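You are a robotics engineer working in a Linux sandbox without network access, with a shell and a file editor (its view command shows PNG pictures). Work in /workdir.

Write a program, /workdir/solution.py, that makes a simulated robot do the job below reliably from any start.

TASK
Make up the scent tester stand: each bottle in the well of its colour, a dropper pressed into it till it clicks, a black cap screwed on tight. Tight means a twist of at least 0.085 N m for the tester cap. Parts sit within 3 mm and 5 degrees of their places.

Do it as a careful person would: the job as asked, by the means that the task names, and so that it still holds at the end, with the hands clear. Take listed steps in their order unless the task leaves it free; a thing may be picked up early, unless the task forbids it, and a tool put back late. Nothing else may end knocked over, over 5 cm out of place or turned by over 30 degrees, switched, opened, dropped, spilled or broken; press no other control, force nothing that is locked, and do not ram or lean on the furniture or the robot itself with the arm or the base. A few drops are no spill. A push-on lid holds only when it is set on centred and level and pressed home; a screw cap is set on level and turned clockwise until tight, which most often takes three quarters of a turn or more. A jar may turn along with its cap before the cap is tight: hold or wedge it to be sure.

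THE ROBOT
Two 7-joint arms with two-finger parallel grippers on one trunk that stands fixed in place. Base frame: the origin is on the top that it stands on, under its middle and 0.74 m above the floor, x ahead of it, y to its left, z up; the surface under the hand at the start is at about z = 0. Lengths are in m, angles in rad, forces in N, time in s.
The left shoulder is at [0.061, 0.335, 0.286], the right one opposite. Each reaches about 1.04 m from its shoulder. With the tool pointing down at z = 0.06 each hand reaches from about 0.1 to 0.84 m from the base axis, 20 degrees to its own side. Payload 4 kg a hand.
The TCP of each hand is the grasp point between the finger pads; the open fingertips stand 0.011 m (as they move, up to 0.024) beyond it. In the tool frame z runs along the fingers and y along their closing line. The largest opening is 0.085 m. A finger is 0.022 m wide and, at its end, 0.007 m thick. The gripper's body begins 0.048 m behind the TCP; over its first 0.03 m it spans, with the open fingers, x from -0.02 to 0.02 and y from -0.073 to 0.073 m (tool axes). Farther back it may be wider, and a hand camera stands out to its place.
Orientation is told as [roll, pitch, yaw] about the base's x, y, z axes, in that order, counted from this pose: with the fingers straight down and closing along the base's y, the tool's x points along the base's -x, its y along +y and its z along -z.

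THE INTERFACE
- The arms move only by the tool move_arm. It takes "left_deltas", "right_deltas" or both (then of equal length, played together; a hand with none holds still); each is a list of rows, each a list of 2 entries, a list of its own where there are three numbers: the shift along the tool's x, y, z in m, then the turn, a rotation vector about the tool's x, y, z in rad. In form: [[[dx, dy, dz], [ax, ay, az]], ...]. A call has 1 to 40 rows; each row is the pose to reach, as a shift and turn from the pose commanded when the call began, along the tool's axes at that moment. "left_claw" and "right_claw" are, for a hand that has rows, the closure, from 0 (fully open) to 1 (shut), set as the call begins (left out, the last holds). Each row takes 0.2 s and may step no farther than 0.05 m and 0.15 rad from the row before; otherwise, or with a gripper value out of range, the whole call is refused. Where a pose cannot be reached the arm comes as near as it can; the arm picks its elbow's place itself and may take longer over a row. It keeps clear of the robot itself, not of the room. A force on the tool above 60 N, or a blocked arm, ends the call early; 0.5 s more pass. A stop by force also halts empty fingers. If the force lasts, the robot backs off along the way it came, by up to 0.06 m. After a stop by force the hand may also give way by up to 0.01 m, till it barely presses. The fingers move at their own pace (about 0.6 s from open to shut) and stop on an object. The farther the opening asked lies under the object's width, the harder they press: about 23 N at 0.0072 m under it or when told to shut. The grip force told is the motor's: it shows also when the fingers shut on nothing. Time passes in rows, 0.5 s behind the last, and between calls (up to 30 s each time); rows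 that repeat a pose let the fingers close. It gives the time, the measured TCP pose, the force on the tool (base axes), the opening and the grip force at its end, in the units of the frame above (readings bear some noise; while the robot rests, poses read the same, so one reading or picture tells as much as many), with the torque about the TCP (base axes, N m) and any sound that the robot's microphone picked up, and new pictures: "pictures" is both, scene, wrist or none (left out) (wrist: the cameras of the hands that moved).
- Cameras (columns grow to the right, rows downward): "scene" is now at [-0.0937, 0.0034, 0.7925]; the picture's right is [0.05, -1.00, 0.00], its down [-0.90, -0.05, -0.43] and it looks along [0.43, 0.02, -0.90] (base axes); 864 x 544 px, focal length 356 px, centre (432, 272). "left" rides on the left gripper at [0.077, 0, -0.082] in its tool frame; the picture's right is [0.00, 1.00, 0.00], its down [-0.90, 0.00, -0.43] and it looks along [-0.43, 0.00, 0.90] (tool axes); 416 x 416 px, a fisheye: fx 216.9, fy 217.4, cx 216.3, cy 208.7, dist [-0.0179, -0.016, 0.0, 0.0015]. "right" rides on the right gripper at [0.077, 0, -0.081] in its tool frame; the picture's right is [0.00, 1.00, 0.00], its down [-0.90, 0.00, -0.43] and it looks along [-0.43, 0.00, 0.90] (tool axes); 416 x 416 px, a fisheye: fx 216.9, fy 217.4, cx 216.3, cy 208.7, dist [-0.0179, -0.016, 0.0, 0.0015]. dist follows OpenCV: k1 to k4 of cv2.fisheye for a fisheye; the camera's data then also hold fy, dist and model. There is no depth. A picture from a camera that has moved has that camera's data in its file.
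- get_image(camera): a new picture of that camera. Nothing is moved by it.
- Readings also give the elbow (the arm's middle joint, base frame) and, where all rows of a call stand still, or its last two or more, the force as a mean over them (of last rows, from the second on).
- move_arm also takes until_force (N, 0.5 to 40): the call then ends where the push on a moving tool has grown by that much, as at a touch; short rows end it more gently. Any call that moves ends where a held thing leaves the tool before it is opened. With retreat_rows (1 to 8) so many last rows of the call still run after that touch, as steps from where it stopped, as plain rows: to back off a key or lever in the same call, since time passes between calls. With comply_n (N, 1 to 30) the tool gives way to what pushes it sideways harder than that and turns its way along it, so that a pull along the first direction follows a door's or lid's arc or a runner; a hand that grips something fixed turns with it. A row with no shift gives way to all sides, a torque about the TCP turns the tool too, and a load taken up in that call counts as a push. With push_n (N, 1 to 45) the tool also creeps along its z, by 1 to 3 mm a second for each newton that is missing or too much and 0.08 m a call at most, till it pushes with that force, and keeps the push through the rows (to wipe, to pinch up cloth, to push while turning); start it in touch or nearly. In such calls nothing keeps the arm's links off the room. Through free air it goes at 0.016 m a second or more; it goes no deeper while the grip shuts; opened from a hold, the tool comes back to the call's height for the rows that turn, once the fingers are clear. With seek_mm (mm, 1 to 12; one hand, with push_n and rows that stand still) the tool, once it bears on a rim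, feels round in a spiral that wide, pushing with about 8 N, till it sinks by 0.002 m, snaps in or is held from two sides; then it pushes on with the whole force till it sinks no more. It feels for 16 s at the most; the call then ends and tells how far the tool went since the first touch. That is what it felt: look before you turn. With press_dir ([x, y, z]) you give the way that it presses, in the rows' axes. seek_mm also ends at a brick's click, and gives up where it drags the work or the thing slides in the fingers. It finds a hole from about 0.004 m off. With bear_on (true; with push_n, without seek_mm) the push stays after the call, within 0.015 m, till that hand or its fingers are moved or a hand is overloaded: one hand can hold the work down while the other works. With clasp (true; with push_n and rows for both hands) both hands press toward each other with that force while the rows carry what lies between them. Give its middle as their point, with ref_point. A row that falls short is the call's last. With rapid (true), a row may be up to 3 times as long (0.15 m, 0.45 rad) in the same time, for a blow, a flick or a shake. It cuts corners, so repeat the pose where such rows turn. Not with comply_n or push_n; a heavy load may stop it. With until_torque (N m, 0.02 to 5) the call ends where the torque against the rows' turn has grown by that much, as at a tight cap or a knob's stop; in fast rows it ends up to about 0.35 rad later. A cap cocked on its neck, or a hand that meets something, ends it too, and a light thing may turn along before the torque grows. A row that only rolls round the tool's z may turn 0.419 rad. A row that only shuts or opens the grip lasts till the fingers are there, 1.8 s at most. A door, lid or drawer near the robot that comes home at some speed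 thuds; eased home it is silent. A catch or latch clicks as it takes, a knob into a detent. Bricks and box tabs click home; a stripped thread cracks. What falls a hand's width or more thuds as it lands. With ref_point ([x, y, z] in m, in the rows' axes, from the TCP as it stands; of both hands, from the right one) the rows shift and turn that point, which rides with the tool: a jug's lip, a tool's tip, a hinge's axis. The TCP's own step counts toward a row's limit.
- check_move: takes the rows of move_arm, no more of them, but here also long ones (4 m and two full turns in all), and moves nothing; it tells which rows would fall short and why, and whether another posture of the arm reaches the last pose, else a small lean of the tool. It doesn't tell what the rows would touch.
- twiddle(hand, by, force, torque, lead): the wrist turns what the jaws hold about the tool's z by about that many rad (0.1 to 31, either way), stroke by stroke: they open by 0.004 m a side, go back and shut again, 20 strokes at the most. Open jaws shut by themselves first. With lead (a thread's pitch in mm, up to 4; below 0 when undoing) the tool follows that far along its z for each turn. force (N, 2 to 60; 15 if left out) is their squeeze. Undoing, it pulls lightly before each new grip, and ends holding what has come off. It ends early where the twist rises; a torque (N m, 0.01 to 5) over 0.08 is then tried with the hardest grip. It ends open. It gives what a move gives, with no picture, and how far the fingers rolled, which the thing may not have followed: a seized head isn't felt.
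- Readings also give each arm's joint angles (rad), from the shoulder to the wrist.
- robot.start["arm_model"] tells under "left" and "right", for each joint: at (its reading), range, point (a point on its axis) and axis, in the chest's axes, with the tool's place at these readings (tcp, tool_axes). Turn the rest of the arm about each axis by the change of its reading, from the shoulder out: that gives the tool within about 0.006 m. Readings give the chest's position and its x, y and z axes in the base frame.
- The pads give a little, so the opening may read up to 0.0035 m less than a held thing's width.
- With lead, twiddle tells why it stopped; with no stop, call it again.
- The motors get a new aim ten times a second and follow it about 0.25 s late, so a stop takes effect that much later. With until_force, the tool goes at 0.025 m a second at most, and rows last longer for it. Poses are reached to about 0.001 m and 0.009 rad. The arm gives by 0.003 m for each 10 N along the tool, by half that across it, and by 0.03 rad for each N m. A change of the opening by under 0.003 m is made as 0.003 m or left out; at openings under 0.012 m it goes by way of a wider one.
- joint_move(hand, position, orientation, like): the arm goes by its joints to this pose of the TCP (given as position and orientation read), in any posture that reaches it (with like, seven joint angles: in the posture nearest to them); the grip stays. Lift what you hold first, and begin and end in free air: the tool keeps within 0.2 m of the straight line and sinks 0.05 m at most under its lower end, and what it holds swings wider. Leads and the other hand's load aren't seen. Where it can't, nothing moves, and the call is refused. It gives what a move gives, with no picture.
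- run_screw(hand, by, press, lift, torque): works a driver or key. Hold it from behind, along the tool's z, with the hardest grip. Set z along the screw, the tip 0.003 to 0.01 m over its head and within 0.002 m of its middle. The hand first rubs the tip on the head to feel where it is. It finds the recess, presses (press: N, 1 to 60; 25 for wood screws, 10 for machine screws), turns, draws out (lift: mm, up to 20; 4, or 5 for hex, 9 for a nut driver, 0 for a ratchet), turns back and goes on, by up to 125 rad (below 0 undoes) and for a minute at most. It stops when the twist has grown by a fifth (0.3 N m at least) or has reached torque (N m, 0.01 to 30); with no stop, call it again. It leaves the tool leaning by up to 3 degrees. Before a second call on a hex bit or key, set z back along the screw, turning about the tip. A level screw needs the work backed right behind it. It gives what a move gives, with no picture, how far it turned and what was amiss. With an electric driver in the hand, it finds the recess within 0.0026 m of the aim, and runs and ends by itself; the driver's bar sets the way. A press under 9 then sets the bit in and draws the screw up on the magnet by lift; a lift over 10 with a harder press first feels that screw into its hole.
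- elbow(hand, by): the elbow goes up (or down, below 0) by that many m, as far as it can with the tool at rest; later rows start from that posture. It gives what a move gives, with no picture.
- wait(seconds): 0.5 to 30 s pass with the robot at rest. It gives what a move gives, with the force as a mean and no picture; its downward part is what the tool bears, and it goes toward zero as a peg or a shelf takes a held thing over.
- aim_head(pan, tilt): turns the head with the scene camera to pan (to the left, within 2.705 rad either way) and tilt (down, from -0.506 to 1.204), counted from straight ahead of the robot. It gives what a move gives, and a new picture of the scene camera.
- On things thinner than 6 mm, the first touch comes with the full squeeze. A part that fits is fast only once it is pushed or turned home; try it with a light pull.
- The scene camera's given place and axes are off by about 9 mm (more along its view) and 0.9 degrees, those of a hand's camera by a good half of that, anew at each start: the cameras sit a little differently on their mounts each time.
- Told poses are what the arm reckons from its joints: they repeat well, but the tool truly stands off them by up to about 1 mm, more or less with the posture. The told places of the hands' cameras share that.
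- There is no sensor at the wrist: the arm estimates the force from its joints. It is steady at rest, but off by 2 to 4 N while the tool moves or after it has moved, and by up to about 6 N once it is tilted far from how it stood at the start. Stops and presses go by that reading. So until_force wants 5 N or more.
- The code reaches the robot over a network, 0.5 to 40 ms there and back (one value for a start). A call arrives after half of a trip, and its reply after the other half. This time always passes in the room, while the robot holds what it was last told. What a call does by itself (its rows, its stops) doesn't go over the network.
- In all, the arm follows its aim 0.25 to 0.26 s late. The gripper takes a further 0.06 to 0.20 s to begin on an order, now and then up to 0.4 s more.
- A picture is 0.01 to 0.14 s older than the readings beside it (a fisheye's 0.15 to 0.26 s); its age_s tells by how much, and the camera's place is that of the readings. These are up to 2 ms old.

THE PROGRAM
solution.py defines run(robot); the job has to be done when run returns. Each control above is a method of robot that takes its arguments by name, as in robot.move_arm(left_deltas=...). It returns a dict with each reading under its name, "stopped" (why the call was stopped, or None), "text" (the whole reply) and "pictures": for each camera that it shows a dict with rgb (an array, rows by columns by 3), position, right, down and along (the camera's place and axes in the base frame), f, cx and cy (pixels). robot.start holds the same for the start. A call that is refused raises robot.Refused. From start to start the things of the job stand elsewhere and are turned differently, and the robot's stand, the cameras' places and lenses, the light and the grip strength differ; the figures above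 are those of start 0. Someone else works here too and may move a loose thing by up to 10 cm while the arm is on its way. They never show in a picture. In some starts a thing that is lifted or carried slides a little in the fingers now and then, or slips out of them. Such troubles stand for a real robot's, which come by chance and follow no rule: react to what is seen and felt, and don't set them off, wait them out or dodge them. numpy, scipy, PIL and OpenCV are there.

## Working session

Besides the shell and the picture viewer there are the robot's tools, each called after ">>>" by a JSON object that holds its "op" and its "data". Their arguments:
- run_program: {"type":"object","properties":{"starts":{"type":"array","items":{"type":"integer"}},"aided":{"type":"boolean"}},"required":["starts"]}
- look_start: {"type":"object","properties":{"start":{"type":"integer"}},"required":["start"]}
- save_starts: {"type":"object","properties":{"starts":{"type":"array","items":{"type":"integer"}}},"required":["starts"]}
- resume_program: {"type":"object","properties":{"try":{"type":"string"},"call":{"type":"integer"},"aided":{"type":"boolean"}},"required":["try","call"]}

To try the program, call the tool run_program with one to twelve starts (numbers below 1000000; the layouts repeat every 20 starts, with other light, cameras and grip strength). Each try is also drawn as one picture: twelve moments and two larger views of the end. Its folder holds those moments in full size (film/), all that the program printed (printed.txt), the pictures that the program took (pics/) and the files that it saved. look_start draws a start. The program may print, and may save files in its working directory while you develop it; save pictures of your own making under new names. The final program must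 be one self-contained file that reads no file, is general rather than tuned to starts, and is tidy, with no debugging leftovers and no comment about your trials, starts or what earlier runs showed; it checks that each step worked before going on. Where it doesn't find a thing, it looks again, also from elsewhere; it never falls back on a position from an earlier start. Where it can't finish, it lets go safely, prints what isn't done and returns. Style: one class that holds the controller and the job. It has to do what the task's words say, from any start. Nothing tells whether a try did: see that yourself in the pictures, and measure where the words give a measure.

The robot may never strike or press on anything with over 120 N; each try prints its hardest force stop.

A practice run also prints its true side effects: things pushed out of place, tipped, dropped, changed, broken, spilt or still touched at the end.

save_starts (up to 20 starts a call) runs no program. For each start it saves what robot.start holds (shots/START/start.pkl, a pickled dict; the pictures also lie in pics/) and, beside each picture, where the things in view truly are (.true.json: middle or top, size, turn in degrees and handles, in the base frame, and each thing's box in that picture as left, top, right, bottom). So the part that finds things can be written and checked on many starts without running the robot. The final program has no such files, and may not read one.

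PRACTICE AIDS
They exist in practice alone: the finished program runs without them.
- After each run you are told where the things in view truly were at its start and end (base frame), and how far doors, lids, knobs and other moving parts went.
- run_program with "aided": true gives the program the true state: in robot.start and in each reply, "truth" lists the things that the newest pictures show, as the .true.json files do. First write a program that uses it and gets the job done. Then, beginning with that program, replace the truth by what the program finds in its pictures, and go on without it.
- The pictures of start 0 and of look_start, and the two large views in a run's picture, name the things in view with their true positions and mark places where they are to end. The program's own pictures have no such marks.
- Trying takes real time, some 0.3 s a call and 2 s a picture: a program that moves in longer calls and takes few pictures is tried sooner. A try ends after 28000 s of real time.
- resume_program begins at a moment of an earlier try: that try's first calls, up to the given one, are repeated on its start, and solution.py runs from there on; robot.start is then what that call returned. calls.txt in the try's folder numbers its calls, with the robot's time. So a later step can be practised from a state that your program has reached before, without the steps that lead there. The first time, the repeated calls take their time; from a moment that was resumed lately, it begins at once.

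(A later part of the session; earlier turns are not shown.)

```bash
cd /workdir && sed -n 1,520p solution.py
```

```text
"""Makes up the scent tester stand: bottles into their wells, then droppers, then caps.

Upright bottles are carried by one hand. A part that lies on its side is taken across its
foot by one hand and passed to the other, which holds it along its axis and sets it in from
above. Poses are 4 x 4 matrices; a part's own z points from its foot to its head.
"""
from functools import cache
from itertools import product
from types import SimpleNamespace as Data

import cv2
import numpy as np
from numpy.linalg import inv, norm
from scipy.spatial.transform import Rotation

X, Y, Z = np.eye(3)
HANDS = ('left', 'right')
OTHER = {'left': 'right', 'right': 'left'}
SIDE = {'left': 1, 'right': -1}
DOWN = np.diag([-1., 1., -1., 1.])
ACROSS = np.array([[0, 0, 1, 0], [0, -1, 0, 0], [1, 0, 0, 0], [0, 0, 0, 1.]])
ALONG = np.array([[0, 1, 0, 0], [1, 0, 0, 0], [0, 0, -1, 0], [0, 0, 0, 1.]])
STILL = [[0, 0, 0], [0, 0, 0]]
WIDEST = 0.085
TRAVEL_HEIGHT = 0.18
TRAVEL_FLOOR = 0.11
SWIVELS = np.array([0, -0.3, 0.3, -0.6, 0.6, -0.9, 0.9])
JOINT_LIMITS = np.array([2.9, 2.1, 2.6, 2.49, 2.6, 1.97, 2.85])
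CAP_TORQUE = 0.13
CAP_LEAD_MM = 3.0
CAP_TURN = (5.5, 16)
PROBES = [0.00085 * np.sqrt(step) * np.array([np.cos(2.4 * step), np.sin(2.4 * step), 0]) for step in range(2, 17)]
SIGHT = 0.42
MIDDLE = np.array((0.3, 0.0))

TABLE = np.array((0.826, 1.218))
CARD = Data(width=0.42, height=0.305, lean=0.485, setback=0.22)
WELLS = [(0.056 * index, 0.005) for index in range(-2, 3)]
TAGS = [(x, -0.026) for x, _ in WELLS]

# least: the agreement that all edges and the crosswise ones need for it to count as still there.
STAND = Data(half=(0.148, 0.04, 0.015), tags=TAGS, least=(0.33, 0.3))
BOARD = Data(half=(0.11, 0.02, 0.007), tags=[], least=(0.25, -1))

# solids: (round, from, to, half width) along the axis.
# rests: (height, tilt) of the ways in which it can stand or lie, the usual one first.
# edge, bite: where the giver's pad ends along the axis and how far it reaches past the axis.
# reach: the part's middle along the taker's tool.  seat: its middle when set in.  top: its top.
# slack: how far above its seat it may stop and still be in.  crease: the weight of inner edges.
# score: the edge agreement of a clear sighting.  least: the share of it that a known and a new
# thing need.  shade: this percentile of its pixels is at least so much darker than the table.
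PARTS = {
    'bottle': Data(half=(0.015, 0.015, 0.037), rests=((0.037, 0), (0.015, np.pi / 2)), edge=-0.016, bite=0.011,
                   foot_width=0.030, head_width=0.030, openings=(0.052, 0.04), reach=0.023,
                   seat=0.049, top=0.086, slack=0.006, crease=0, score=0.8, least=(0.55, 0.7), shade=(20, 0.3),
                   solids=((False, -0.036, 0.0168, 0.0145), (True, 0.0168, 0.0367, 0.0085))),
    'dropper': Data(half=(0.0085, 0.0085, 0.012), rests=((0.0076, 1.786), (0.01, 1.135), (0.012, 0)),
                    edge=-0.0065, bite=0.006, foot_width=0.0112, head_width=0.0128, openings=(0.028, 0.021),
                    reach=0.024, seat=0.091, top=0.103, slack=0.0043,
                    crease=0.7, score=0.5, least=(0.3, 0.48), shade=(5, 0.12),
                    solids=((True, -0.012, -0.005, 0.0056), (True, -0.005, -0.003, 0.0085),
                            (True, -0.003, 0.0063, 0.0065), (True, 0.0063, 0.012, 0.00225))),
    'cap': Data(half=(0.013, 0.013, 0.0175), rests=((0.013, np.pi / 2), (0.0175, 0)), edge=-0.003, bite=0.0095,
                foot_width=0.0256, head_width=0.0256, openings=(0.043, 0.035), reach=0.0245,
                seat=0.095, top=0.113, slack=0.005, crease=0.3, score=1.35, least=(0.33, 0.58), shade=(40, 0.6),
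                solids=((True, -0.0171, 0.0171, 0.0128),)),
}
KINDS = tuple(PARTS)
LABEL = Data(bore=0.0058, fields=((0.0129, -0.033, 0.0132), (0.0113, -0.0082, 0.0085)))


def shift(offset):
    pose = np.eye(4)
    pose[:3, 3] = offset
    return pose


def turn(vector):
    pose = np.eye(4)
    pose[:3, :3] = Rotation.from_rotvec(vector).as_matrix()
    return pose


def nudge(numbers):
    """The pose that a shift and a rotation vector lead to."""
    return shift(numbers[:3]) @ turn(numbers[3:6])


def flat(x, y, yaw, z=0.0):
    return shift([x, y, z]) @ turn(yaw * Z)


def slid(pose, numbers):
    """A pose shifted over the table and turned on the spot."""
    return shift(pose[:3, 3]) @ flat(*numbers) @ shift(-pose[:3, 3]) @ pose


def moved(pose, points):
    return np.asarray(points) @ pose[:3, :3].T + pose[:3, 3]


def unit(vectors):
    return vectors / (norm(vectors, axis=-1, keepdims=True) + 1e-12)


def among(thing, things):
    return any(thing is other for other in things)


def heading(vector):
    return np.arctan2(vector[1], vector[0])


def wrapped(angle):
    return (angle + np.pi) % (2 * np.pi) - np.pi


def between(start, end):
    """The shift and the rotation vector that lead from one pose to another, in its axes."""
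    step = inv(start) @ end
    return step[:3, 3], Rotation.from_matrix(step[:3, :3]).as_rotvec()


def zyz(matrices):
    return np.stack([np.arctan2(matrices[..., 1, 2], matrices[..., 0, 2]),
                     np.arccos(np.clip(matrices[..., 2, 2], -1, 1)),
                     np.arctan2(matrices[..., 2, 1], -matrices[..., 2, 0])], -1)


def rest_pose(rest, x, y, yaw):
    """A part at rest on the table; unless it is upright, its head points toward yaw and its own x down."""
    height, tilt = rest
    return flat(x, y, yaw, height) @ turn(tilt * Y)


def is_upright(pose):
    return abs(pose[2, 2]) > 0.7


def rest_yaw(pose):
    return heading(pose[:3, 0 if is_upright(pose) else 2])


def rested(kind, pose):
    """How a part comes to rest that is let go at this pose just above the table."""
    rest = min(PARTS[kind].rests, key=lambda rest: abs(np.cos(rest[1]) - pose[2, 2]))
    return rest_pose(rest, *pose[:2, 3], rest_yaw(pose))


def approach(goal, height):
    """The poses by which a goal is approached: at travelling height, just above it, and itself."""
    return [shift(max(TRAVEL_HEIGHT - goal[2, 3], height) * Z) @ goal, shift(height * Z) @ goal, goal]


def block(pose, half, radius=0.0):
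    """An obstacle: a box, grown by a radius, as one row of numbers."""
    return np.r_[pose[:3, :3].ravel(), pose[:3, 3], half, radius]


def ball_blocks(balls):
    return [block(shift(ball[:3]), (0, 0, 0), ball[3]) for ball in balls]


def gaps(balls, blocks):
    """The distance from each ball (x, y, z, radius) to the nearest obstacle."""
    blocks = np.asarray(blocks)
    axes = blocks[:, :9].reshape(-1, 3, 3)
    local = balls[..., :3] @ np.hstack(axes) - np.einsum('mi,mij->mj', blocks[:, 9:12], axes).ravel()
    beyond = np.abs(local.reshape(*balls.shape[:-1], -1, 3)) - blocks[:, 12:15]
    distance = norm(np.maximum(beyond, 0), axis=-1) + np.minimum(beyond.max(-1), 0)
    return (distance - blocks[:, 15]).min(-1) - balls[..., 3]


def placed(poses, balls):
    """Balls given in a tool's frame, at each of the tool's poses."""
    poses = np.asarray(poses)
    centres = np.einsum('nij,mj->nmi', poses[:, :3, :3], balls[:, :3]) + poses[:, None, :3, 3]
    return np.dstack([centres, np.tile(balls[:, 3], (len(poses), 1))])


def tip_reach(opening):
    """How far the fingertips stand beyond the TCP."""
    return np.sqrt(0.05715 ** 2 - (0.0372 - (WIDEST - opening) / 2) ** 2) - 0.0324


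def finger_balls(opening):
    tip, half = tip_reach(opening), opening / 2
    balls = [(x, half + 0.0035, tip - back, 0.0036)
             for x, back in product((-0.008, 0, 0.008), (0.003, 0.011))]
    balls += [(x, half + 0.006, tip - back, 0.0065) for x, back in product((-0.005, 0.005), (0.02, 0.03))]
    return np.array(balls + [(x, -y, z, r) for x, y, z, r in balls])


def body_balls(opening):
    """The finger links, the gripper's body and what is mounted on it."""
    tip, half = tip_reach(opening), opening / 2
    balls = [(x, half + out, tip - back, 0.011)
             for x, (out, back) in product((-0.009, 0.009), ((0.008, 0.042), (0.021, 0.051)))]
    balls += [(0, half / 2 + 0.038, tip - 0.072, 0.016), (0, 0.054, tip - 0.092, 0.016),
              (0, 0.018, -0.08, 0.03), (0.056, 0.024, -0.165, 0.03)]
    balls += [(x, -y, z, r) for x, y, z, r in balls]
    balls += [(0, 0, -back, 0.044) for back in (0.115, 0.15, 0.19, 0.23, 0.27)]
    return np.array(balls + [(0.08, 0, -0.092, 0.026), (0.05, 0, -0.11, 0.025), (-0.04, 0, -0.125, 0.02)])


def hand_balls(opening, held=None):
    balls = np.vstack([finger_balls(opening), body_balls(opening)])
    if held is None:
        return balls
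    wide, _, long = PARTS[held.kind].half
    ends = moved(held.offset, [(wide - long) * Z, (long - wide) * Z])
    return np.vstack([balls, np.c_[ends, [1.2 * wide] * 2]])


def lowest_tip(pose, opening):
    corners = [(x, side * (width / 2 + 0.007), tip_reach(width))
               for x, side, width in product((-0.011, 0.011), (-1, 1), opening)]
    return moved(pose, corners)[:, 2].min()


def project(view, points):
    """The pixels at which points of the base frame show."""
    local = (np.asarray(points) - view.pose[:3, 3]) @ view.pose[:3, :3]
    if view.dist is None:
        return local[..., :2] / np.maximum(local[..., 2:], 1e-3) * view.focal + view.centre
    radius = norm(local[..., :2], axis=-1, keepdims=True) + 1e-12
    angle = np.minimum(np.arctan2(radius, local[..., 2:]), 1.5)
    return local[..., :2] / radius * angle * np.polyval(view.dist, angle ** 2) * view.focal + view.centre


def sample(image, pixels):
    """The image's values at any array of pixels; zero outside of it."""
    flatter = np.asarray(pixels, np.float32).reshape(-1, 2)
    padded = np.vstack([flatter, np.zeros((1024 - len(flatter) % 1024, 2), np.float32)]).reshape(-1, 1024, 2)
    values = cv2.remap(image, padded, None, cv2.INTER_LINEAR).reshape(-1, *image.shape[2:])
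    return values[:len(flatter)].reshape(pixels.shape[:-1] + image.shape[2:])


def plane_grid(xs, ys, z):
    return np.stack(np.broadcast_arrays(xs[:, None], ys[None, :], z), -1)


def blur(image, sigma):
    return cv2.GaussianBlur(image, (0, 0), sigma)


def spread(image, rows, columns):
    return cv2.dilate(image, np.ones((rows, columns), np.uint8))


def edge_field(rgb):
    """How clearly an edge runs through each pixel and which way, as a vector of the doubled angle."""
    down, right = np.gradient(blur(rgb, 0.7), axis=(0, 1))
    field = np.dstack([(right ** 2 - down ** 2).mean(2), 2 * (right * down).mean(2)])
    slope = np.sqrt(norm(field, axis=2)) + 1e-6
    field /= (slope * (blur(slope, 2.5) + 1.5))[..., None]
    return field - blur(field, 5)


def line(start, end, spacing):
    """An edge: points along it, each with the piece of it that the point stands for."""
    count = int(norm(end - start) / spacing) + 1
    piece = np.tile((end - start) / count, (count, 1))
    return np.c_[start + piece * (np.arange(count)[:, None] + 0.5), piece]


def polygon(corners, spacing):
    return np.vstack([line(start, end, spacing) for start, end in zip(corners, np.roll(corners, -1, 0))])


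def rectangle(middle, half, spacing):
    return polygon(np.array([(1, 1, 0), (-1, 1, 0), (-1, -1, 0), (1, -1, 0)]) * (*half[:2], 0) + middle, spacing)


def circle(height, radius, spacing):
    angles = np.linspace(0, 2 * np.pi, int(2 * np.pi * radius / spacing) + 2)[1:]
    x, y, step = radius * np.cos(angles), radius * np.sin(angles), angles[0]
    return np.c_[x, y, np.full_like(x, height), -y * step, x * step, 0 * x]


@cache
def rims(kind):
    """The edges of a part's solids that do not depend on where it is seen from."""
    spacing, edges = PARTS[kind].half[0] / 6, []
    for is_round, low, high, half in PARTS[kind].solids:
        for height in (low, high):
            edges.append(circle(height, half, spacing) if is_round else rectangle(height * Z, (half, half), spacing))
        for x, y in () if is_round else product((-half, half), repeat=2):
            edges.append(line(np.array((x, y, low)), np.array((x, y, high)), spacing))
    return np.vstack(edges)


@cache
def bottle_marks(quarter):
    """The mouth of a bottle, or the label and its name field on one of the four sides."""
    if quarter is None:
        return circle(PARTS['bottle'].solids[-1][2], LABEL.bore, 0.002)
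    face = turn(quarter * np.pi / 2 * Z)
    return np.vstack([polygon(moved(face, [(0.015, -half, low), (0.015, half, low), (0.015, half, high),
                                           (0.015, -half, high)]), 0.003) for half, low, high in LABEL.fields])


def cast(kind, eye, sights):
    """How far along rays from the eye a part is met, and its normals there; all in the part's axes."""
    depth, normals = np.full(len(sights), np.inf), np.zeros_like(sights)
    for is_round, low, high, half in PARTS[kind].solids:
        crossings = (np.array([[(-half, -half, low)], [(half, half, high)]]) - eye) / (sights + 1e-12)
        near, far = crossings.min(0), crossings.max(0)
        if is_round:
            slant = (sights[:, :2] ** 2).sum(1, keepdims=True) + 1e-12
            middle = -sights[:, :2] @ eye[:2, None] / slant
            root = np.sqrt(np.maximum(middle ** 2 - (eye[:2] @ eye[:2] - half ** 2) / slant, 0))
            near[:, :2], far[:, :2] = middle - root, middle + root
        entry = near.max(1)
        hit = (entry < far.min(1) - 0.0007) & (entry < depth)
        depth[hit] = entry[hit]
        normals[hit] = np.where(near[hit, 2:] == entry[hit, None], Z,
                                (eye + sights[hit] * entry[hit, None]) * (1, 1, 0) / half)
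    return depth, normals


def outline(kind, view, pose):
    """The edges of a part at this pose that show in the view; creases count for less than its contour."""
    part, eye = PARTS[kind], moved(inv(pose), view.pose[:3, 3])
    edges = [rims(kind)]
    for (is_round, low, high, half), side in product(part.solids, (-1, 1)):
        if is_round and norm(eye[:2]) > half:
            angle = heading(eye) + side * np.arccos(half / norm(eye[:2]))
            foot = np.array((half * np.cos(angle), half * np.sin(angle), low))
            edges.append(line(foot, foot + (high - low) * Z, part.half[0] / 6))
    edges = np.vstack(edges)
    behind = cast(kind, eye, unit(edges[:, :3] - eye))[0] - norm(edges[:, :3] - eye, axis=1)
    edges[behind < 0.0005, 3:] *= part.crease
    edges = [edges[(behind > -0.0005) & edges[:, 3:].any(1)]]
    if kind == 'bottle':
        facing = unit(eye) @ np.array([X, Y, -X, -Y, Z]).T - np.r_[[0.015] * 4, 0.037] / norm(eye)
        edges += [bottle_marks(quarter) for quarter, slope in zip((0, 1, 2, 3, None), facing) if slope > 0.15]
    return np.vstack(edges)


def drawn(view, pose, edges):
    """Where edges show in the picture: their pixels, their normals and their lengths there."""
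    pixels, ends = project(view, moved(pose, [edges[:, :3], edges[:, :3] + edges[:, 3:]]))
    return pixels, unit(ends - pixels)[:, ::-1] * (1, -1), norm(ends - pixels, axis=1)


def response(field, pixels, normals):
    """How well the picture's edges at these pixels agree with these normals."""
    values, (x, y) = sample(field, pixels), np.moveaxis(normals, -1, 0)
    return values[..., 0] * (x * x - y * y) + values[..., 1] * 2 * x * y


def agreement(view, pose, edges):
    """How well the picture bears the edges out, and what share of them is in sight."""
    pixels, normals, lengths = drawn(view, pose, edges)
    weights = lengths * sample(view.clear, pixels)
    return response(view.edges, pixels, normals) @ weights / (weights.sum() + 1), weights.sum() / lengths.sum()


def matches(view, pose, edges, reach, slide):
    """How far off, along its normal, the picture shows each piece of the edges, and how surely."""
    pixels, normals, lengths = drawn(view, pose, edges)
    shifts = square(slide).reshape(-1, 1, 2)
    start = shifts[(response(view.soft, pixels + shifts, normals) @ lengths).argmax()]
    tried = np.linspace(-reach, reach, 25)[:, None]
    scores = response(view.edges, pixels + start + tried[..., None] * normals, normals)
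    misses = tried[(scores * (1 - 0.4 * (tried / reach) ** 2)).argmax(0), 0] + (start * normals).sum(1)
    weights = np.clip(scores.max(0) - 0.2, 0, 1) * np.minimum(lengths, 3) * sample(view.clear, pixels + start)
    return pixels, normals, misses, weights


def fit(sights, spreads, reaches, slide=0):
    """Finds the numbers, each about within its spread, that lay shapes onto the edges in pictures.

    A sight is a view, a shape (edges, or a kind of part) and a function from the numbers to its pose.
    """
    spreads = np.array(spreads, float)
    numbers = np.zeros(len(spreads))
    for reach in reaches:
        rows = []
        for view, shape, place in sights:
            pose = place(numbers)
            edges = outline(shape, view, pose) if isinstance(shape, str) else shape
            pixels, normals, misses, weights = matches(view, pose, edges, reach, slide)
            nudged = project(view, [moved(place(numbers + step), edges[:, :3]) for step in 1e-6 * np.eye(len(spreads))])
            rows.append(np.c_[misses, weights, ((nudged - pixels) * normals).sum(2).T / 1e-6])
        rows = np.vstack(rows)
        misses, weights, slopes = rows[:, 0], rows[:, 1], rows[:, 2:]
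        change, slide = np.zeros(len(spreads)), 0
        for tolerance in reach * np.array([10, 1, 0.5, 0.25, 0.25]):
            pull = slopes.T * weights / (1 + ((misses - slopes @ change) / tolerance) ** 2)
            change = np.linalg.solve(pull @ slopes + np.diag(spreads ** -2), pull @ misses - numbers / spreads ** 2)
        numbers = numbers + change
    return numbers


def cover(view, blocks, margin=0.0):
    """Marks the pixels that show none of the obstacles."""
    mask = np.ones(view.colour.shape[:2], np.float32)
    cube = np.array(list(product((-1, 0, 1), repeat=3)))
    for row in blocks:
        pieces = np.int32(row[12:15] / 0.04) + 1
        half = row[12:15] / pieces
        for middle in product(*[range(1 - count, count, 2) for count in pieces]):
            corners = (np.unique((cube + middle) * half, axis=0) @ row[:9].reshape(3, 3).T + row[9:12])[:, None]
            points = (corners + unit(cube) * (1.06 * row[15] + margin)).reshape(-1, 3)
            points = points[unit(points - view.pose[:3, 3]) @ view.pose[:3, 2] > 0.15]
            if len(points) > 2:
                cv2.fillConvexPoly(mask, cv2.convexHull(np.int32(project(view, points).round().clip(-3000, 3000))), 0)
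    return mask


def masked(view, blocks):
    """A view in which the pixels that show these obstacles do not count."""
    mask = cover(view, blocks, 0.001)
    return Data(**vars(view) | {'clear': view.clear * mask, 'soft': view.soft * mask[..., None]})


def rays(view):
    """The direction in which each pixel of a fisheye looks."""
    offsets = (np.dstack(np.indices(view.grey.shape)[::-1]) - view.centre) / view.focal
    angles = np.linspace(0, 1.5, 100)
    angle = np.interp(norm(offsets, axis=2), angles * np.polyval(view.dist, angles ** 2), angles)[..., None]
    return np.float32(np.dstack([unit(offsets) * np.sin(angle), np.cos(angle)]) @ view.pose[:3, :3].T)


def tones(tone, table):
    """How each pixel's colour differs from that of the bare table around it."""
    for darkest in (0.8, 0.4):
        bare = table * (tone.mean(2) > -darkest) * (np.ptp(tone, axis=2) < darkest / 2)
        weighted = np.dstack([tone * bare[..., None], bare])
        small = cv2.resize(weighted, None, fx=0.25, fy=0.25, interpolation=cv2.INTER_AREA)
        small = cv2.resize(blur(small, 4) + 0.05 * blur(small, 12), tone.shape[1::-1])
        tone = tone - small[..., :3] / (small[..., 3:] + 1e-3)
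    return tone


def card_edges():
    """The rim of the instruction card, the frames that are printed on it and its drawing from above."""
    half = CARD.width / 2
    level = [line(z * Z - half * Y, z * Z + half * Y, 0.006) for z in (0, 0.142, 0.275, CARD.height)]
    plumb = [line(y * Y, y * Y + 0.275 * Z, 0.006) for y in (-half, -0.067, 0.067, half)]
    drawing = polygon(np.array([(0, -0.075, 0.05), (0, -0.075, 0.083), (0, -0.196, 0.083), (0, -0.196, 0.05)]), 0.003)
    return np.vstack(level + plumb + [drawing])


def top_edges(fixture):
    """The edges on the top of the stand or the board."""
    top = 2 * fixture.half[2]
    return np.vstack([rectangle(top * Z, fixture.half, 0.004)]
                     + [rectangle((*tag, top), (0.024, 0.01), 0.004) for tag in fixture.tags])


def foot_edges(fixture, view, pose):
    """The lower edges of those sides of the stand or the board that face a view."""
    edges = rectangle(0 * Z, fixture.half, 0.004)
    return edges[(np.cross(edges[:, 3:], Z) * (moved(inv(pose), view.pose[:3, 3]) - edges[:, :3])).sum(1) > 0]


def pad_edges(opening):
    """The light strips on the sides of the finger pads that face the hand's camera."""
    tip = tip_reach(opening) - 0.0044
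    strip = np.array([(0.011, opening / 2 + out, tip - back)
                      for out, back in ((0.0018, 0), (0.0065, 0), (0.0065, 0.0337), (0.0018, 0.0337))])
    return np.vstack([polygon(strip * (1, side, 1), 0.0012) for side in (1, -1)])


def sideways(view, tool, opening):
    """How far along its x a tool truly stands off its pose, by the symmetry of the finger that faces a view."""
    xs, side = 0.0002 * np.arange(-125, 126), np.sign(moved(inv(tool), view.pose[:3, 3])[1])
    finger = plane_grid(xs, tip_reach(opening) - np.arange(0.003, 0.08, 0.001), side * (opening / 2 + 0.014))
    grey = sample(blur(view.grey, 0.7), project(view, moved(tool, finger[..., [0, 2, 1]])))
    slopes = np.tanh(np.gradient(grey, axis=0) / 0.07)
    strips = [slopes[first:first + 201] for first in range(51)]
    return xs[100 + np.argmin([(strip * strip[::-1]).sum() / ((strip ** 2).sum() + 1e-6) for strip in strips])]


def peaks(image, least, size):
    """The pixels at which an image has its highest local maxima, highest first."""
    rows, columns = np.nonzero((image >= spread(image, size, size)) & (image > least))
    return np.c_[columns, rows][np.argsort(-image[rows, columns])]


def silhouette(view, kind, pose):
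    """Marks the pixels that a part at this pose covers."""
    mask = np.zeros(view.grey.shape, np.float32)
    for is_round, low, high, half in PARTS[kind].solids:
        ends = np.vstack([circle(z, half, half / 3) if is_round else rectangle(z * Z, (half, half), half / 3)
                          for z in (low, high)])
        cv2.fillConvexPoly(mask, cv2.convexHull(np.int32(project(view, moved(pose, ends[:, :3])).round())), 1)
    return mask


def square(radius, step=1.0):
    """A square of pixel offsets, rows by columns."""
    return plane_grid(*[np.arange(-radius, radius + 0.01, step)] * 2, 0)[..., 1::-1]


def showing(view, mask, kind, pose):
    """The share of a part's outline that falls on a mask."""
    pixels, _, lengths = drawn(view, pose, outline(kind, view, pose))
    return sample(mask, pixels) @ lengths / lengths.sum()


def match_edges(view, kind, pose, radius):
    """How well a part's edges fit the picture at best when they are shifted, and that shift."""
    pixels, normals, lengths = drawn(view, pose, outline(kind, view, pose))
    shifts = square(radius, 1.5).reshape(-1, 1, 2)
    scores = response(view.soft, pixels + shifts, normals) @ lengths / lengths.sum()
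    return scores.max(), shifts[scores.argmax(), 0]


def match_shading(view, kind, pose, radius):
    """The share of the fine shading that a pale part explains at best, in whatever light, and its shift."""
    eye, pixel = view.pose[:3, 3], project(view, pose[:3, 3])
    size = int(view.focal[0] * 0.016 / norm(pose[:3, 3] - eye)) + 4
    shape = (2 * size + 1, 2 * size + 1, -1)
    sights = sample(view.rays, pixel + square(size)).reshape(-1, 3) @ pose[:3, :3]
    depth, normals = cast(kind, moved(inv(pose), eye), sights)
    body = np.float32(depth < np.inf).reshape(shape)
```

```bash
cd /workdir && sed -n 520,940p solution.py
```

```text
    body = np.float32(depth < np.inf).reshape(shape)
    shadow = (1 - body) * blur(body, size / 4)[..., None]
    layers = blur(np.float32(np.dstack([body, normals.reshape(shape), shadow])), 0.8)
    layers = np.linalg.svd((layers - blur(layers, 1.5)).reshape(-1, 5), full_matrices=False)[0].reshape(shape)
    patch = sample(view.detail, pixel + square(size + radius))
    patch = np.tanh(patch / (2.5 * patch[radius:-radius, radius:-radius].std() + 1e-6))
    explained = sum(cv2.matchTemplate(patch, layer, cv2.TM_CCORR) ** 2 for layer in cv2.split(layers))
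    whole = (patch[radius // 2:-radius // 2, radius // 2:-radius // 2] ** 2).sum() + 1e-6
    return explained.max() / whole, square(radius).reshape(-1, 2)[explained.argmax()]


def onto(view, pose, anchor, pixel):
    """The pose, shifted over the table until the point on its axis at the anchor shows at the pixel."""
    eye, sight, point = view.pose[:3, 3], sample(view.rays, pixel.clip(0, len(view.rays) - 1)), moved(pose, anchor * Z)
    return shift((eye + sight * (point[2] - eye[2]) / min(sight[2], -0.1) - point) * (1, 1, 0)) @ pose


def align(view, pose, edges, slide, doubt=0.02):
    """Fits a large thing on the table to a view, starting from a pose that is off by some pixels."""
    pose = slid(pose, fit([(view, edges, lambda numbers: slid(pose, numbers))],
                          (doubt, doubt, 8 * doubt), (5, 3, 2, 1.5), slide))
    score, share = agreement(view, pose, edges)
    return Data(pose=pose, score=score, share=share)


def settle(view, kind, pose, slide=0):
    """Fits a part on the table to a view, starting from a pose that is nearly right."""
    pose = slid(pose, fit([(view, kind, lambda numbers: slid(pose, numbers))],
                          (0.003, 0.003, 0.15), (2.5, 1.5, 1), slide))
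    score, share = agreement(view, pose, outline(kind, view, pose))
    tone = view.tone[spread(silhouette(view, kind, pose), 3, 3) * view.clear > 0].mean(1)
    percent, depth = PARTS[kind].shade
    sure = min(share / 0.6, 1) * np.clip(-np.percentile(np.r_[tone, 0], percent) / depth, 0, 1)
    return Data(kind=kind, pose=pose, worth=sure * score / PARTS[kind].score, sure=sure,
                distance=norm(pose[:3, 3] - view.pose[:3, 3]))


def search(view, kind, rest, pixel):
    """Finds the pose on the table at which a part that shows near a pixel fits best, resting this way."""
    upright, match = rest[1] == 0, match_shading if kind == 'dropper' else match_edges
    turns = (np.pi / 2 if kind == 'bottle' else 0.1) if upright else np.pi if kind == 'cap' else 2 * np.pi
    anchor, radius = 0.025 * (kind == 'bottle'), int(0.011 * view.focal[0] / max(sample(view.range, pixel), 0.08)) + 2
    poses = [onto(view, rest_pose(rest, 0, 0, yaw), anchor, pixel) for yaw in np.arange(0, turns - 0.01, np.pi / 20)]
    scores, shifts = map(np.array, zip(*[match(view, kind, pose, radius) for pose in poses]))
    neighbours = np.maximum(np.roll(scores, 1), np.roll(scores, -1))
    tops = [index for index in np.argsort(-scores) if scores[index] >= neighbours[index]]
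    best = max((settle(view, kind, onto(view, poses[index], anchor, pixel + shifts[index]))
                for index in tops[:1 if kind == 'dropper' else 3]), key=lambda sighting: sighting.worth)
    if kind == 'dropper':
        rivals = scores[[pose[:3, 2] @ best.pose[:3, 2] < 0.6 for pose in poses]]
        best.worth = (best.worth + best.sure * scores.max() / best.distance / 0.85) / 2
        best.lead = 0.2 if upright else 1 - rivals.max() / (scores.max() + 1e-6)
    best.worth *= 1 if rest == PARTS[kind].rests[0] else 0.85
    return best


def recognise(view, kinds, pixel):
    """The best fit near a pixel of any of these kinds of part, however it rests."""
    return max((search(view, kind, rest, pixel) for kind in kinds for rest in PARTS[kind].rests),
               key=lambda sighting: sighting.worth)


def tint(view, points):
    """The colour at points of the base frame, as seen against that of the table."""
    return np.median(sample(view.colour, project(view, points)).reshape(-1, 3), axis=0) - view.white


def hue(view, points):
    colour = tint(view, points)
    return colour - colour.mean()


def tag_hues(view, pose):
    """The hues of the wells' labels on a stand at this pose."""
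    field = plane_grid(np.linspace(-0.021, 0.021, 9), np.linspace(-0.008, 0.008, 5), 2 * STAND.half[2])
    return np.array([hue(view, moved(pose, field + (*tag, 0))) for tag in TAGS])


def label_clue(view, pose):
    """The hue of a bottle's label, the longer the better it shows."""
    clue = np.zeros(3)
    field = plane_grid(np.linspace(-0.03, -0.012, 5), np.linspace(-0.009, 0.009, 5), 0.015)[..., ::-1]
    for quarter in range(4):
        face = pose @ turn(quarter * np.pi / 2 * Z)
        points = moved(face, field)
        toward = view.pose[:3, 3] - points[2, 2]
        if sample(view.clear, project(view, points)).mean() > 0.9:
            clue += hue(view, points) * max(unit(toward) @ face[:3, 0] - 0.12, 0) / norm(toward)
    return clue


def mouth_clue(view, pose):
    """A vector toward a cap's closed end, which is lighter than its mouth; the longer the surer."""
    eye, (radius, _, long) = moved(inv(pose), view.pose[:3, 3]), PARTS['cap'].half
    end = np.sign(eye[2])
    disc = moved(pose, np.vstack([circle(end * long, ring, 0.002)[:, :3] for ring in (0.002, 0.004, 0.006)]))
    angles = heading(eye) + np.linspace(-0.9, 0.9, 7)
    side = moved(pose, [(radius * np.cos(angle), radius * np.sin(angle), z)
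                        for angle, z in product(angles, np.linspace(-0.012, 0.012, 5))])
    wall = np.percentile(sample(view.grey, project(view, side)), 10) - view.white.mean()
    weight = max((abs(eye[2]) - long) / (eye @ eye) - 0.7, 0) * (sample(view.clear, project(view, disc)).mean() > 0.7)
    return end * pose[:3, 2] * weight * np.clip(2 * tint(view, disc).mean() - wall + 2.2, -1, 1)


def dark_seeds(view):
    """The middles of dark patches that are large enough for a cap or a bottle's shoulder."""
    dark = cv2.morphologyEx(np.uint8((blur(view.tone.mean(2), 1) < -0.6) * view.free), cv2.MORPH_CLOSE, np.ones((3, 3)))
    return peaks(blur(cv2.distanceTransform(dark, cv2.DIST_L2, 5) * view.range / view.focal[0], 1), 0.005, 9)


def pale_seeds(view):
    """The places at which pale ground shows shading that runs more than one way."""
    pale = cv2.erode(view.pale * view.free, np.ones((7, 7)), borderValue=0)
    fine, coarse = (blur(view.grey * pale, sigma) / (blur(pale, sigma) + 1e-3) for sigma in (1, 2.5))
    down, right = np.array(np.gradient(fine - coarse)) * cv2.erode(pale, np.ones((3, 3)))
    across, along, mixed = (blur(values, 4) for values in (right * right, down * down, right * down))
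    weaker = (across + along - np.hypot(across - along, 2 * mixed)) * pale
    return peaks(weaker, 6 * np.median(weaker[pale > 0]), 15)[:12] if pale.any() else []


class TesterStand:
    """The controller and the job."""

    def __init__(self, robot):
        self.robot = robot
        self.state = robot.start
        self.random = np.random.default_rng(0)
        self.arms = {hand: self.arm_model(hand) for hand in HANDS}
        self.held = dict.fromkeys(HANDS)
        self.mounts, self.mismatch = {}, dict.fromkeys(HANDS, np.eye(4))
        self.corner = self.card = self.stand = self.board = self.tags = None
        self.things, self.poor_views, self.aside = [], [], np.zeros(2)
        self.last_place, self.lost = MIDDLE, None
        self.failed, self.faults = [], []
        self.sounds = ''
        self.trying = None
        self.finished = False
        self.level = [0] * len(WELLS)

    # Kinematics

    def arm_model(self, hand):
        model, chest = self.state['arm_model'][hand], np.array(self.state['chest position'])
        points = np.array(model['point']) + chest
        twists = np.zeros((7, 4, 4))
        for twist, axis, point in zip(twists, unit(np.array(model['axis'])), points):
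            twist[:3, :3] = np.cross(np.eye(3), axis)
            twist[:3, 3] = -np.cross(axis, point)
        tool = shift(np.array(model['tcp']) + chest)
        tool[:3, :3] = np.array(model['tool_axes']).T
        side = SIDE[hand]
        return Data(at=np.array(model['at']), points=points, twists=twists, tool=tool,
                    shoulder=np.r_[points[0, :2], points[1, 2]],
                    signs=np.array([-side, 1, side, 1, side, 1, side]),
                    upper=norm(points[3] - points[1]), fore=norm(points[5] - points[3]),
                    last=norm(tool[:3, 3] - points[5]))

    def forward(self, hand, postures):
        """The tool's poses and the joints' places for a list of postures."""
        arm = self.arms[hand]
        angles = (np.asarray(postures) - arm.at)[:, :, None, None]
        steps = np.eye(4) + np.sin(angles) * arm.twists + (1 - np.cos(angles)) * (arm.twists @ arm.twists)
        chain, joints = np.eye(4), []
        for index, point in enumerate(arm.points):
            chain = chain @ steps[:, index]
            joints.append(chain[:, :3, :3] @ point + chain[:, :3, 3])
        return chain @ arm.tool, np.stack(joints, 1)

    def inverse(self, hand, poses):
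        """A posture for each pose and elbow swivel; NaN where the arm cannot take it."""
        arm = self.arms[hand]
        poses = np.repeat(np.asarray(poses), len(SWIVELS), axis=0)
        swivel = np.tile(SWIVELS, len(poses) // len(SWIVELS))[:, None]
        wrist = poses[:, :3, 3] - arm.last * poses[:, :3, 2] - arm.shoulder
        for _ in range(3):
            span, along = norm(wrist, axis=1, keepdims=True), unit(wrist)
            up = unit(Z - along * along[:, 2:])
            out = np.cos(swivel) * up + np.sin(swivel) * np.cross(along, up)
            cosine = np.clip((arm.upper ** 2 + span ** 2 - arm.fore ** 2) / (2 * arm.upper * span), -1, 0.999)
            upper = cosine * along + np.sqrt(1 - cosine ** 2) * out
            fore = unit(wrist - arm.upper * upper)
            hinge = unit(np.cross(upper, fore))
            first = zyz(np.stack([np.cross(hinge, upper), hinge, upper], -1))
            back = np.abs(first[:, 2]) > np.pi / 2
            first[back] = first[back] * (1, -1, 1) + (np.pi, 0, np.pi)
            elbow = np.arccos(np.clip((upper * fore).sum(1), -1, 1))
            forearm = np.stack([np.cross(hinge, fore), hinge, fore], 1)
            last = zyz(forearm @ poses[:, :3, :3] * (-1, -1, 1))
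            postures = wrapped(np.c_[first, elbow, last] * arm.signs)
            miss = poses[:, :3, 3] - self.forward(hand, postures)[0][:, :3, 3]
            wrist = wrist + miss
        postures[(norm(miss, axis=1) > 0.003) | (np.abs(postures) > JOINT_LIMITS).any(1)
                 | (postures[:, 3] < 0.25)] = np.nan
        return postures.reshape(-1, len(SWIVELS), 7)

    def pose(self, hand):
        pose = shift(self.state[hand + '_position'])
        pose[:3, :3] = Rotation.from_euler('xyz', self.state[hand + '_orientation']).as_matrix()
        return pose @ DOWN

    def posture(self, hand):
        return np.array(self.state[hand + '_joint angles'])

    def width(self, hand):
        return self.state[hand + '_grip_width']

    # Clearance

    def link_balls(self, hand, postures):
        joints = self.forward(hand, postures)[1]
        shoulder, elbow, wrist = joints[:, 1], joints[:, 3], joints[:, 5]
        centres = [shoulder + (elbow - shoulder) * part for part in (0.4, 0.55, 0.7, 0.85, 1)]
        centres += [elbow + (wrist - elbow) * part for part in (0.2, 0.4, 0.6, 0.8, 1)]
        radii = [0.055] * 3 + [0.07, 0.07, 0.06] + [0.05] * 3 + [0.055]
        return np.dstack([np.stack(centres, 1), np.tile(radii, (len(joints), 1))])

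    def arm_balls(self, hand, postures):
        tool = placed(self.forward(hand, postures)[0], hand_balls(self.width(hand), self.held[hand]))
        return np.concatenate([self.link_balls(hand, postures), tool], 1)

    def arm_blocks(self, hand):
        return ball_blocks(self.arm_balls(hand, [self.posture(hand)])[0])

    def columns(self):
        """The columns on which the arms stand."""
        return [row for arm in self.arms.values() for row in (
            block(shift(arm.shoulder), (0, 0, 0), 0.068),
            block(shift(arm.shoulder * (1, 1, 0.5)), (0, 0, arm.shoulder[2] / 2), 0.049))]

    def room(self):
        """The walls, the card, the trunk and the arms' columns."""
        back, left = self.corner
        return [block(shift([back + 0.5, 0, 0]), (0.5, 2, 2)), block(shift([0, left + 0.5, 0]), (2, 0.5, 2)),
                block(self.card @ shift(CARD.height / 2 * Z), (0, CARD.width / 2, CARD.height / 2), 0.01),
                block(shift([-0.1, 0, 0.5]), (0.11, 0.02, 0.5), 0.02), block(shift(0.0475 * Z), (0.07, 0.028, 0.0475)),
                block(np.eye(4), (0.02, 0.02, 0.01), 0.03)] + self.columns()

    def seat(self, well, height):
        return self.stand @ shift([*WELLS[well], height])

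    def clutter(self, but_thing=None, but_well=None):
        """The room and all that stands on the table."""
        return (self.room() + self.stand_blocks(but_well) + self.board_blocks()
                + [block(thing.pose, PARTS[thing.kind].half) for thing in self.things if thing is not but_thing])

    def stations(self, hand, poses):
        """The best run of postures through the poses with its cost, or None."""
        runs = self.inverse(hand, poses).transpose(1, 0, 2)
        steps = np.abs(np.diff(runs, axis=1, prepend=runs[:, :1])).max((1, 2))
        usable = steps < 1.5
        if not usable.any():
            return None
        runs = runs[usable]
        clear = gaps(self.link_balls(hand, runs.reshape(-1, 7)), self.room()).reshape(len(runs), -1).min(1)
        slack = (JOINT_LIMITS - np.abs(runs)).min((1, 2))
        cost = (0.4 * np.abs(SWIVELS[usable]) + 0.08 * np.abs(runs[:, 0] - self.posture(hand)).max(1)
                + 8 * np.maximum(0.08 - clear, 0) + 1.5 * np.maximum(0.3 - slack, 0)
                + np.maximum(0.7 - runs[:, :, 3].min(1), 0) + np.where(clear > 0.005, 0, np.inf))
        best = cost.argmin()
        return Data(hand=hand, poses=poses, postures=runs[best], cost=cost[best]) if cost[best] < np.inf else None

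    # Motion

    def command(self, control, **arguments):
        """Calls the robot, and notices a thing that has left the fingers."""
        self.state = getattr(self.robot, control)(**arguments)
        self.sounds += str(self.state.get('heard', ''))
        for hand in HANDS:
            held = self.held[hand]
            if held is not None and self.width(hand) < 0.6 * held.width:
                self.held[hand], self.lost = None, self.pose(hand)[:2, 3]
                raise RuntimeError(f'the {held.kind} slipped out of the {hand} hand')
        return self.state

    def rows(self, hand, poses, pace=0.035, spin=0.14):
        start = last = self.pose(hand)
        rows = []
        for pose in poses:
            offset, rotation = between(last, pose)
            count = int(max(norm(offset) / pace, norm(rotation) / spin)) + 1
            for part in np.arange(1, count + 1) / count:
                step = between(start, last @ shift(offset * part) @ turn(rotation * part))
                rows.append([vector.tolist() for vector in step])
            last = pose
        return rows

    def glide(self, hand, *poses, **options):
        """Moves the tool along straight lines; tells whether it was stopped."""
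        return self.command('move_arm', **{hand + '_deltas': self.rows(hand, poses)}, **options)['stopped']

    def reach(self, hand, *poses, **options):
        """Moves the tool along straight lines that have to be free."""
        stopped = self.glide(hand, *poses, **options)
        offset, rotation = between(self.pose(hand), poses[-1])
        if norm(offset) > 0.004 or norm(rotation) > 0.04:
            raise RuntimeError(f'the {hand} hand fell short: {stopped}')

    def press(self, hand, force, rows=5, **options):
        return self.command('move_arm', **{hand + '_deltas': [STILL] * rows}, push_n=force, **options)

    def set_opening(self, hand, opening):
        if opening == 0 or abs(opening - self.width(hand)) > 0.002:
            self.command('move_arm', **{hand + '_deltas': [STILL], hand + '_claw': max(0, 1 - opening / WIDEST)})
        return self.width(hand)

    def let_go(self, hand, opening):
        self.held[hand] = None
        self.set_opening(hand, opening)

    def rise(self, hand):
        """Draws the hand straight up to where it can travel."""
        pose = self.pose(hand)
        if pose[2, 3] < TRAVEL_HEIGHT - 0.025:
            self.glide(hand, shift((TRAVEL_HEIGHT - pose[2, 3]) * Z) @ pose)

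    def route(self, hand, goal):
        """Postures that lead to the goal clear of everything, or None."""
        start = self.posture(hand)
        blocks = self.room() + self.arm_blocks(OTHER[hand]) + [block(np.eye(4), (2, 2, TRAVEL_FLOOR))]
        needed = np.minimum(gaps(self.arm_balls(hand, [start, goal]), blocks).min() - 0.002, 0.005)

        def free(first, last):
            count = int(np.abs(last - first).max() / 0.1) + 2
            return all(gaps(self.arm_balls(hand, part), blocks).min() > needed
                       for part in np.array_split(np.linspace(first, last, count), count // 8 + 1))

        if free(start, goal):
            return [goal]
        noise = self.random.normal(size=(300, 7)) * (0.3, 0.25, 0.2, 0.3, 0.2, 0.3, 0) - (0, 0.2, 0, 0, 0, 0, 0)
        vias = np.clip(start + (goal - start) * self.random.random((300, 7)) + noise, -JOINT_LIMITS, JOINT_LIMITS)
        vias = vias[np.argsort(norm(vias - start, axis=1) + norm(vias - goal, axis=1))]
        return next(([via, goal] for via in vias if free(via, via) and free(start, via) and free(via, goal)), None)

    def leg(self, hand, posture, pose=None, splits=2):
        """Moves the arm by its joints to a posture; if that is refused, in two halves."""
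        pose = self.forward(hand, [posture])[0][0] if pose is None else pose
        orientation = Rotation.from_matrix((pose @ DOWN)[:3, :3]).as_euler('xyz')
        try:
            self.command('joint_move', hand=hand, position=pose[:3, 3].tolist(),
                         orientation=orientation.tolist(), like=posture.tolist())
        except self.robot.Refused:
            if not splits:
                raise
            self.leg(hand, (posture + self.posture(hand)) / 2, None, splits - 1)
            self.leg(hand, posture, pose, splits - 1)
        if self.state['stopped']:
            raise RuntimeError(f'the {hand} arm was stopped on its way: {self.state["stopped"]}')

    def swing(self, hand, route, pose=None):
        """Follows a route by the joints, in legs short enough to be taken directly."""
        postures = []
        for first, last in zip([self.posture(hand)] + route, route):
            postures += list(np.linspace(first, last, int(np.abs(last - first).max() / 2) + 2)[1:])
        for posture in postures[:-1]:
            self.leg(hand, posture)
        self.leg(hand, postures[-1], pose)

    def park(self, hand):
        """Raises the arm out of the way of the other arm and of the head's camera."""
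        posture = np.r_[np.array([0.3 * SIDE[hand], -0.25, 0, 1.35, 0, 1.5]) * self.arms[hand].signs[:6],
                        np.clip(self.posture(hand)[6], -2.6, 2.6)]
        if np.abs(posture - self.posture(hand)).max() > 0.15:
            self.rise(hand)
            route = self.route(hand, posture)
            if route is None:
                raise RuntimeError(f'the {hand} arm has no way to its parking place')
            self.swing(hand, route)

    def travel(self, run, meeting=False):
        """Takes an arm to the first pose of a run; the other arm makes room for the whole run."""
        hand, other = run.hand, OTHER[run.hand]
        self.rise(hand)
        crowded = not meeting and gaps(self.arm_balls(hand, run.postures), self.arm_blocks(other)).min() < 0.06
        route = None if crowded else self.route(hand, run.postures[0])
        if route is None and not meeting:
            self.park(other)
            route = self.route(hand, run.postures[0])
        if route is None:
            raise RuntimeError(f'the {hand} arm finds no free way')
        self.swing(hand, route, run.poses[0])

    def can_reach(self, hand, *poses):
        reply = self.robot.check_move(**{hand + '_deltas': self.rows(hand, poses)})
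        return 'fall short' not in reply['text']

    # Seeing

    def look(self, camera):
        """A new picture, taken at rest."""
        self.command('wait', seconds=0.5)
        return self.shade(self.view(camera, self.robot.get_image(camera=camera)['pictures'][camera]))

    def view(self, camera, picture):
        """A picture with its camera, its edges, and which of its pixels show more than the robot."""
        told = shift(picture['position'])
        axes = np.array([picture[axis] for axis in ('right', 'down', 'along')])
        told[:3, :3] = Rotation.from_matrix(axes.T).as_matrix()
        rgb = np.asarray(picture['rgb'], np.float32)
        view = Data(camera=camera, pose=told, colour=np.log(rgb + 8), edges=edge_field(rgb), dist=None,
                    focal=np.array([picture['f'], picture.get('fy', picture['f'])]),
                    centre=np.array([picture['cx'], picture['cy']]))
        view.grey, view.clear = view.colour.mean(2), 1
        if camera in HANDS:
            view.tool, view.opening = self.pose(camera), self.width(camera)
            view.pose = view.tool @ self.mounts.setdefault(camera, inv(view.tool) @ told)
            view.dist = np.r_[picture['dist'][::-1], 1]
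            view.clear = rays(view) @ view.pose[:3, 2] > 0.52
        view.clear = view.clear * cover(view, self.robot_blocks(camera))
        view.soft = blur(view.edges * view.clear[..., None], 1.2)
        return view

    def robot_blocks(self, camera):
        """The parts of the robot that may stand in a camera's way."""
        blocks = []
        for hand in HANDS:
            balls = np.vstack([finger_balls(self.width(hand)), body_balls(self.width(hand))])
            balls = placed([self.pose(hand)], balls[balls[:, 2] > -0.085] if hand == camera else balls)[0]
            if hand != camera:
                balls = np.vstack([balls, self.link_balls(hand, [self.posture(hand)])[0] + (0, 0, 0, 0.008)])
            blocks += ball_blocks(balls) + [block(self.pose(hand) @ shift(-0.07 * Z), (0.02, 0.06, 0.02))]
        return blocks + ([] if camera in HANDS else self.columns())
```

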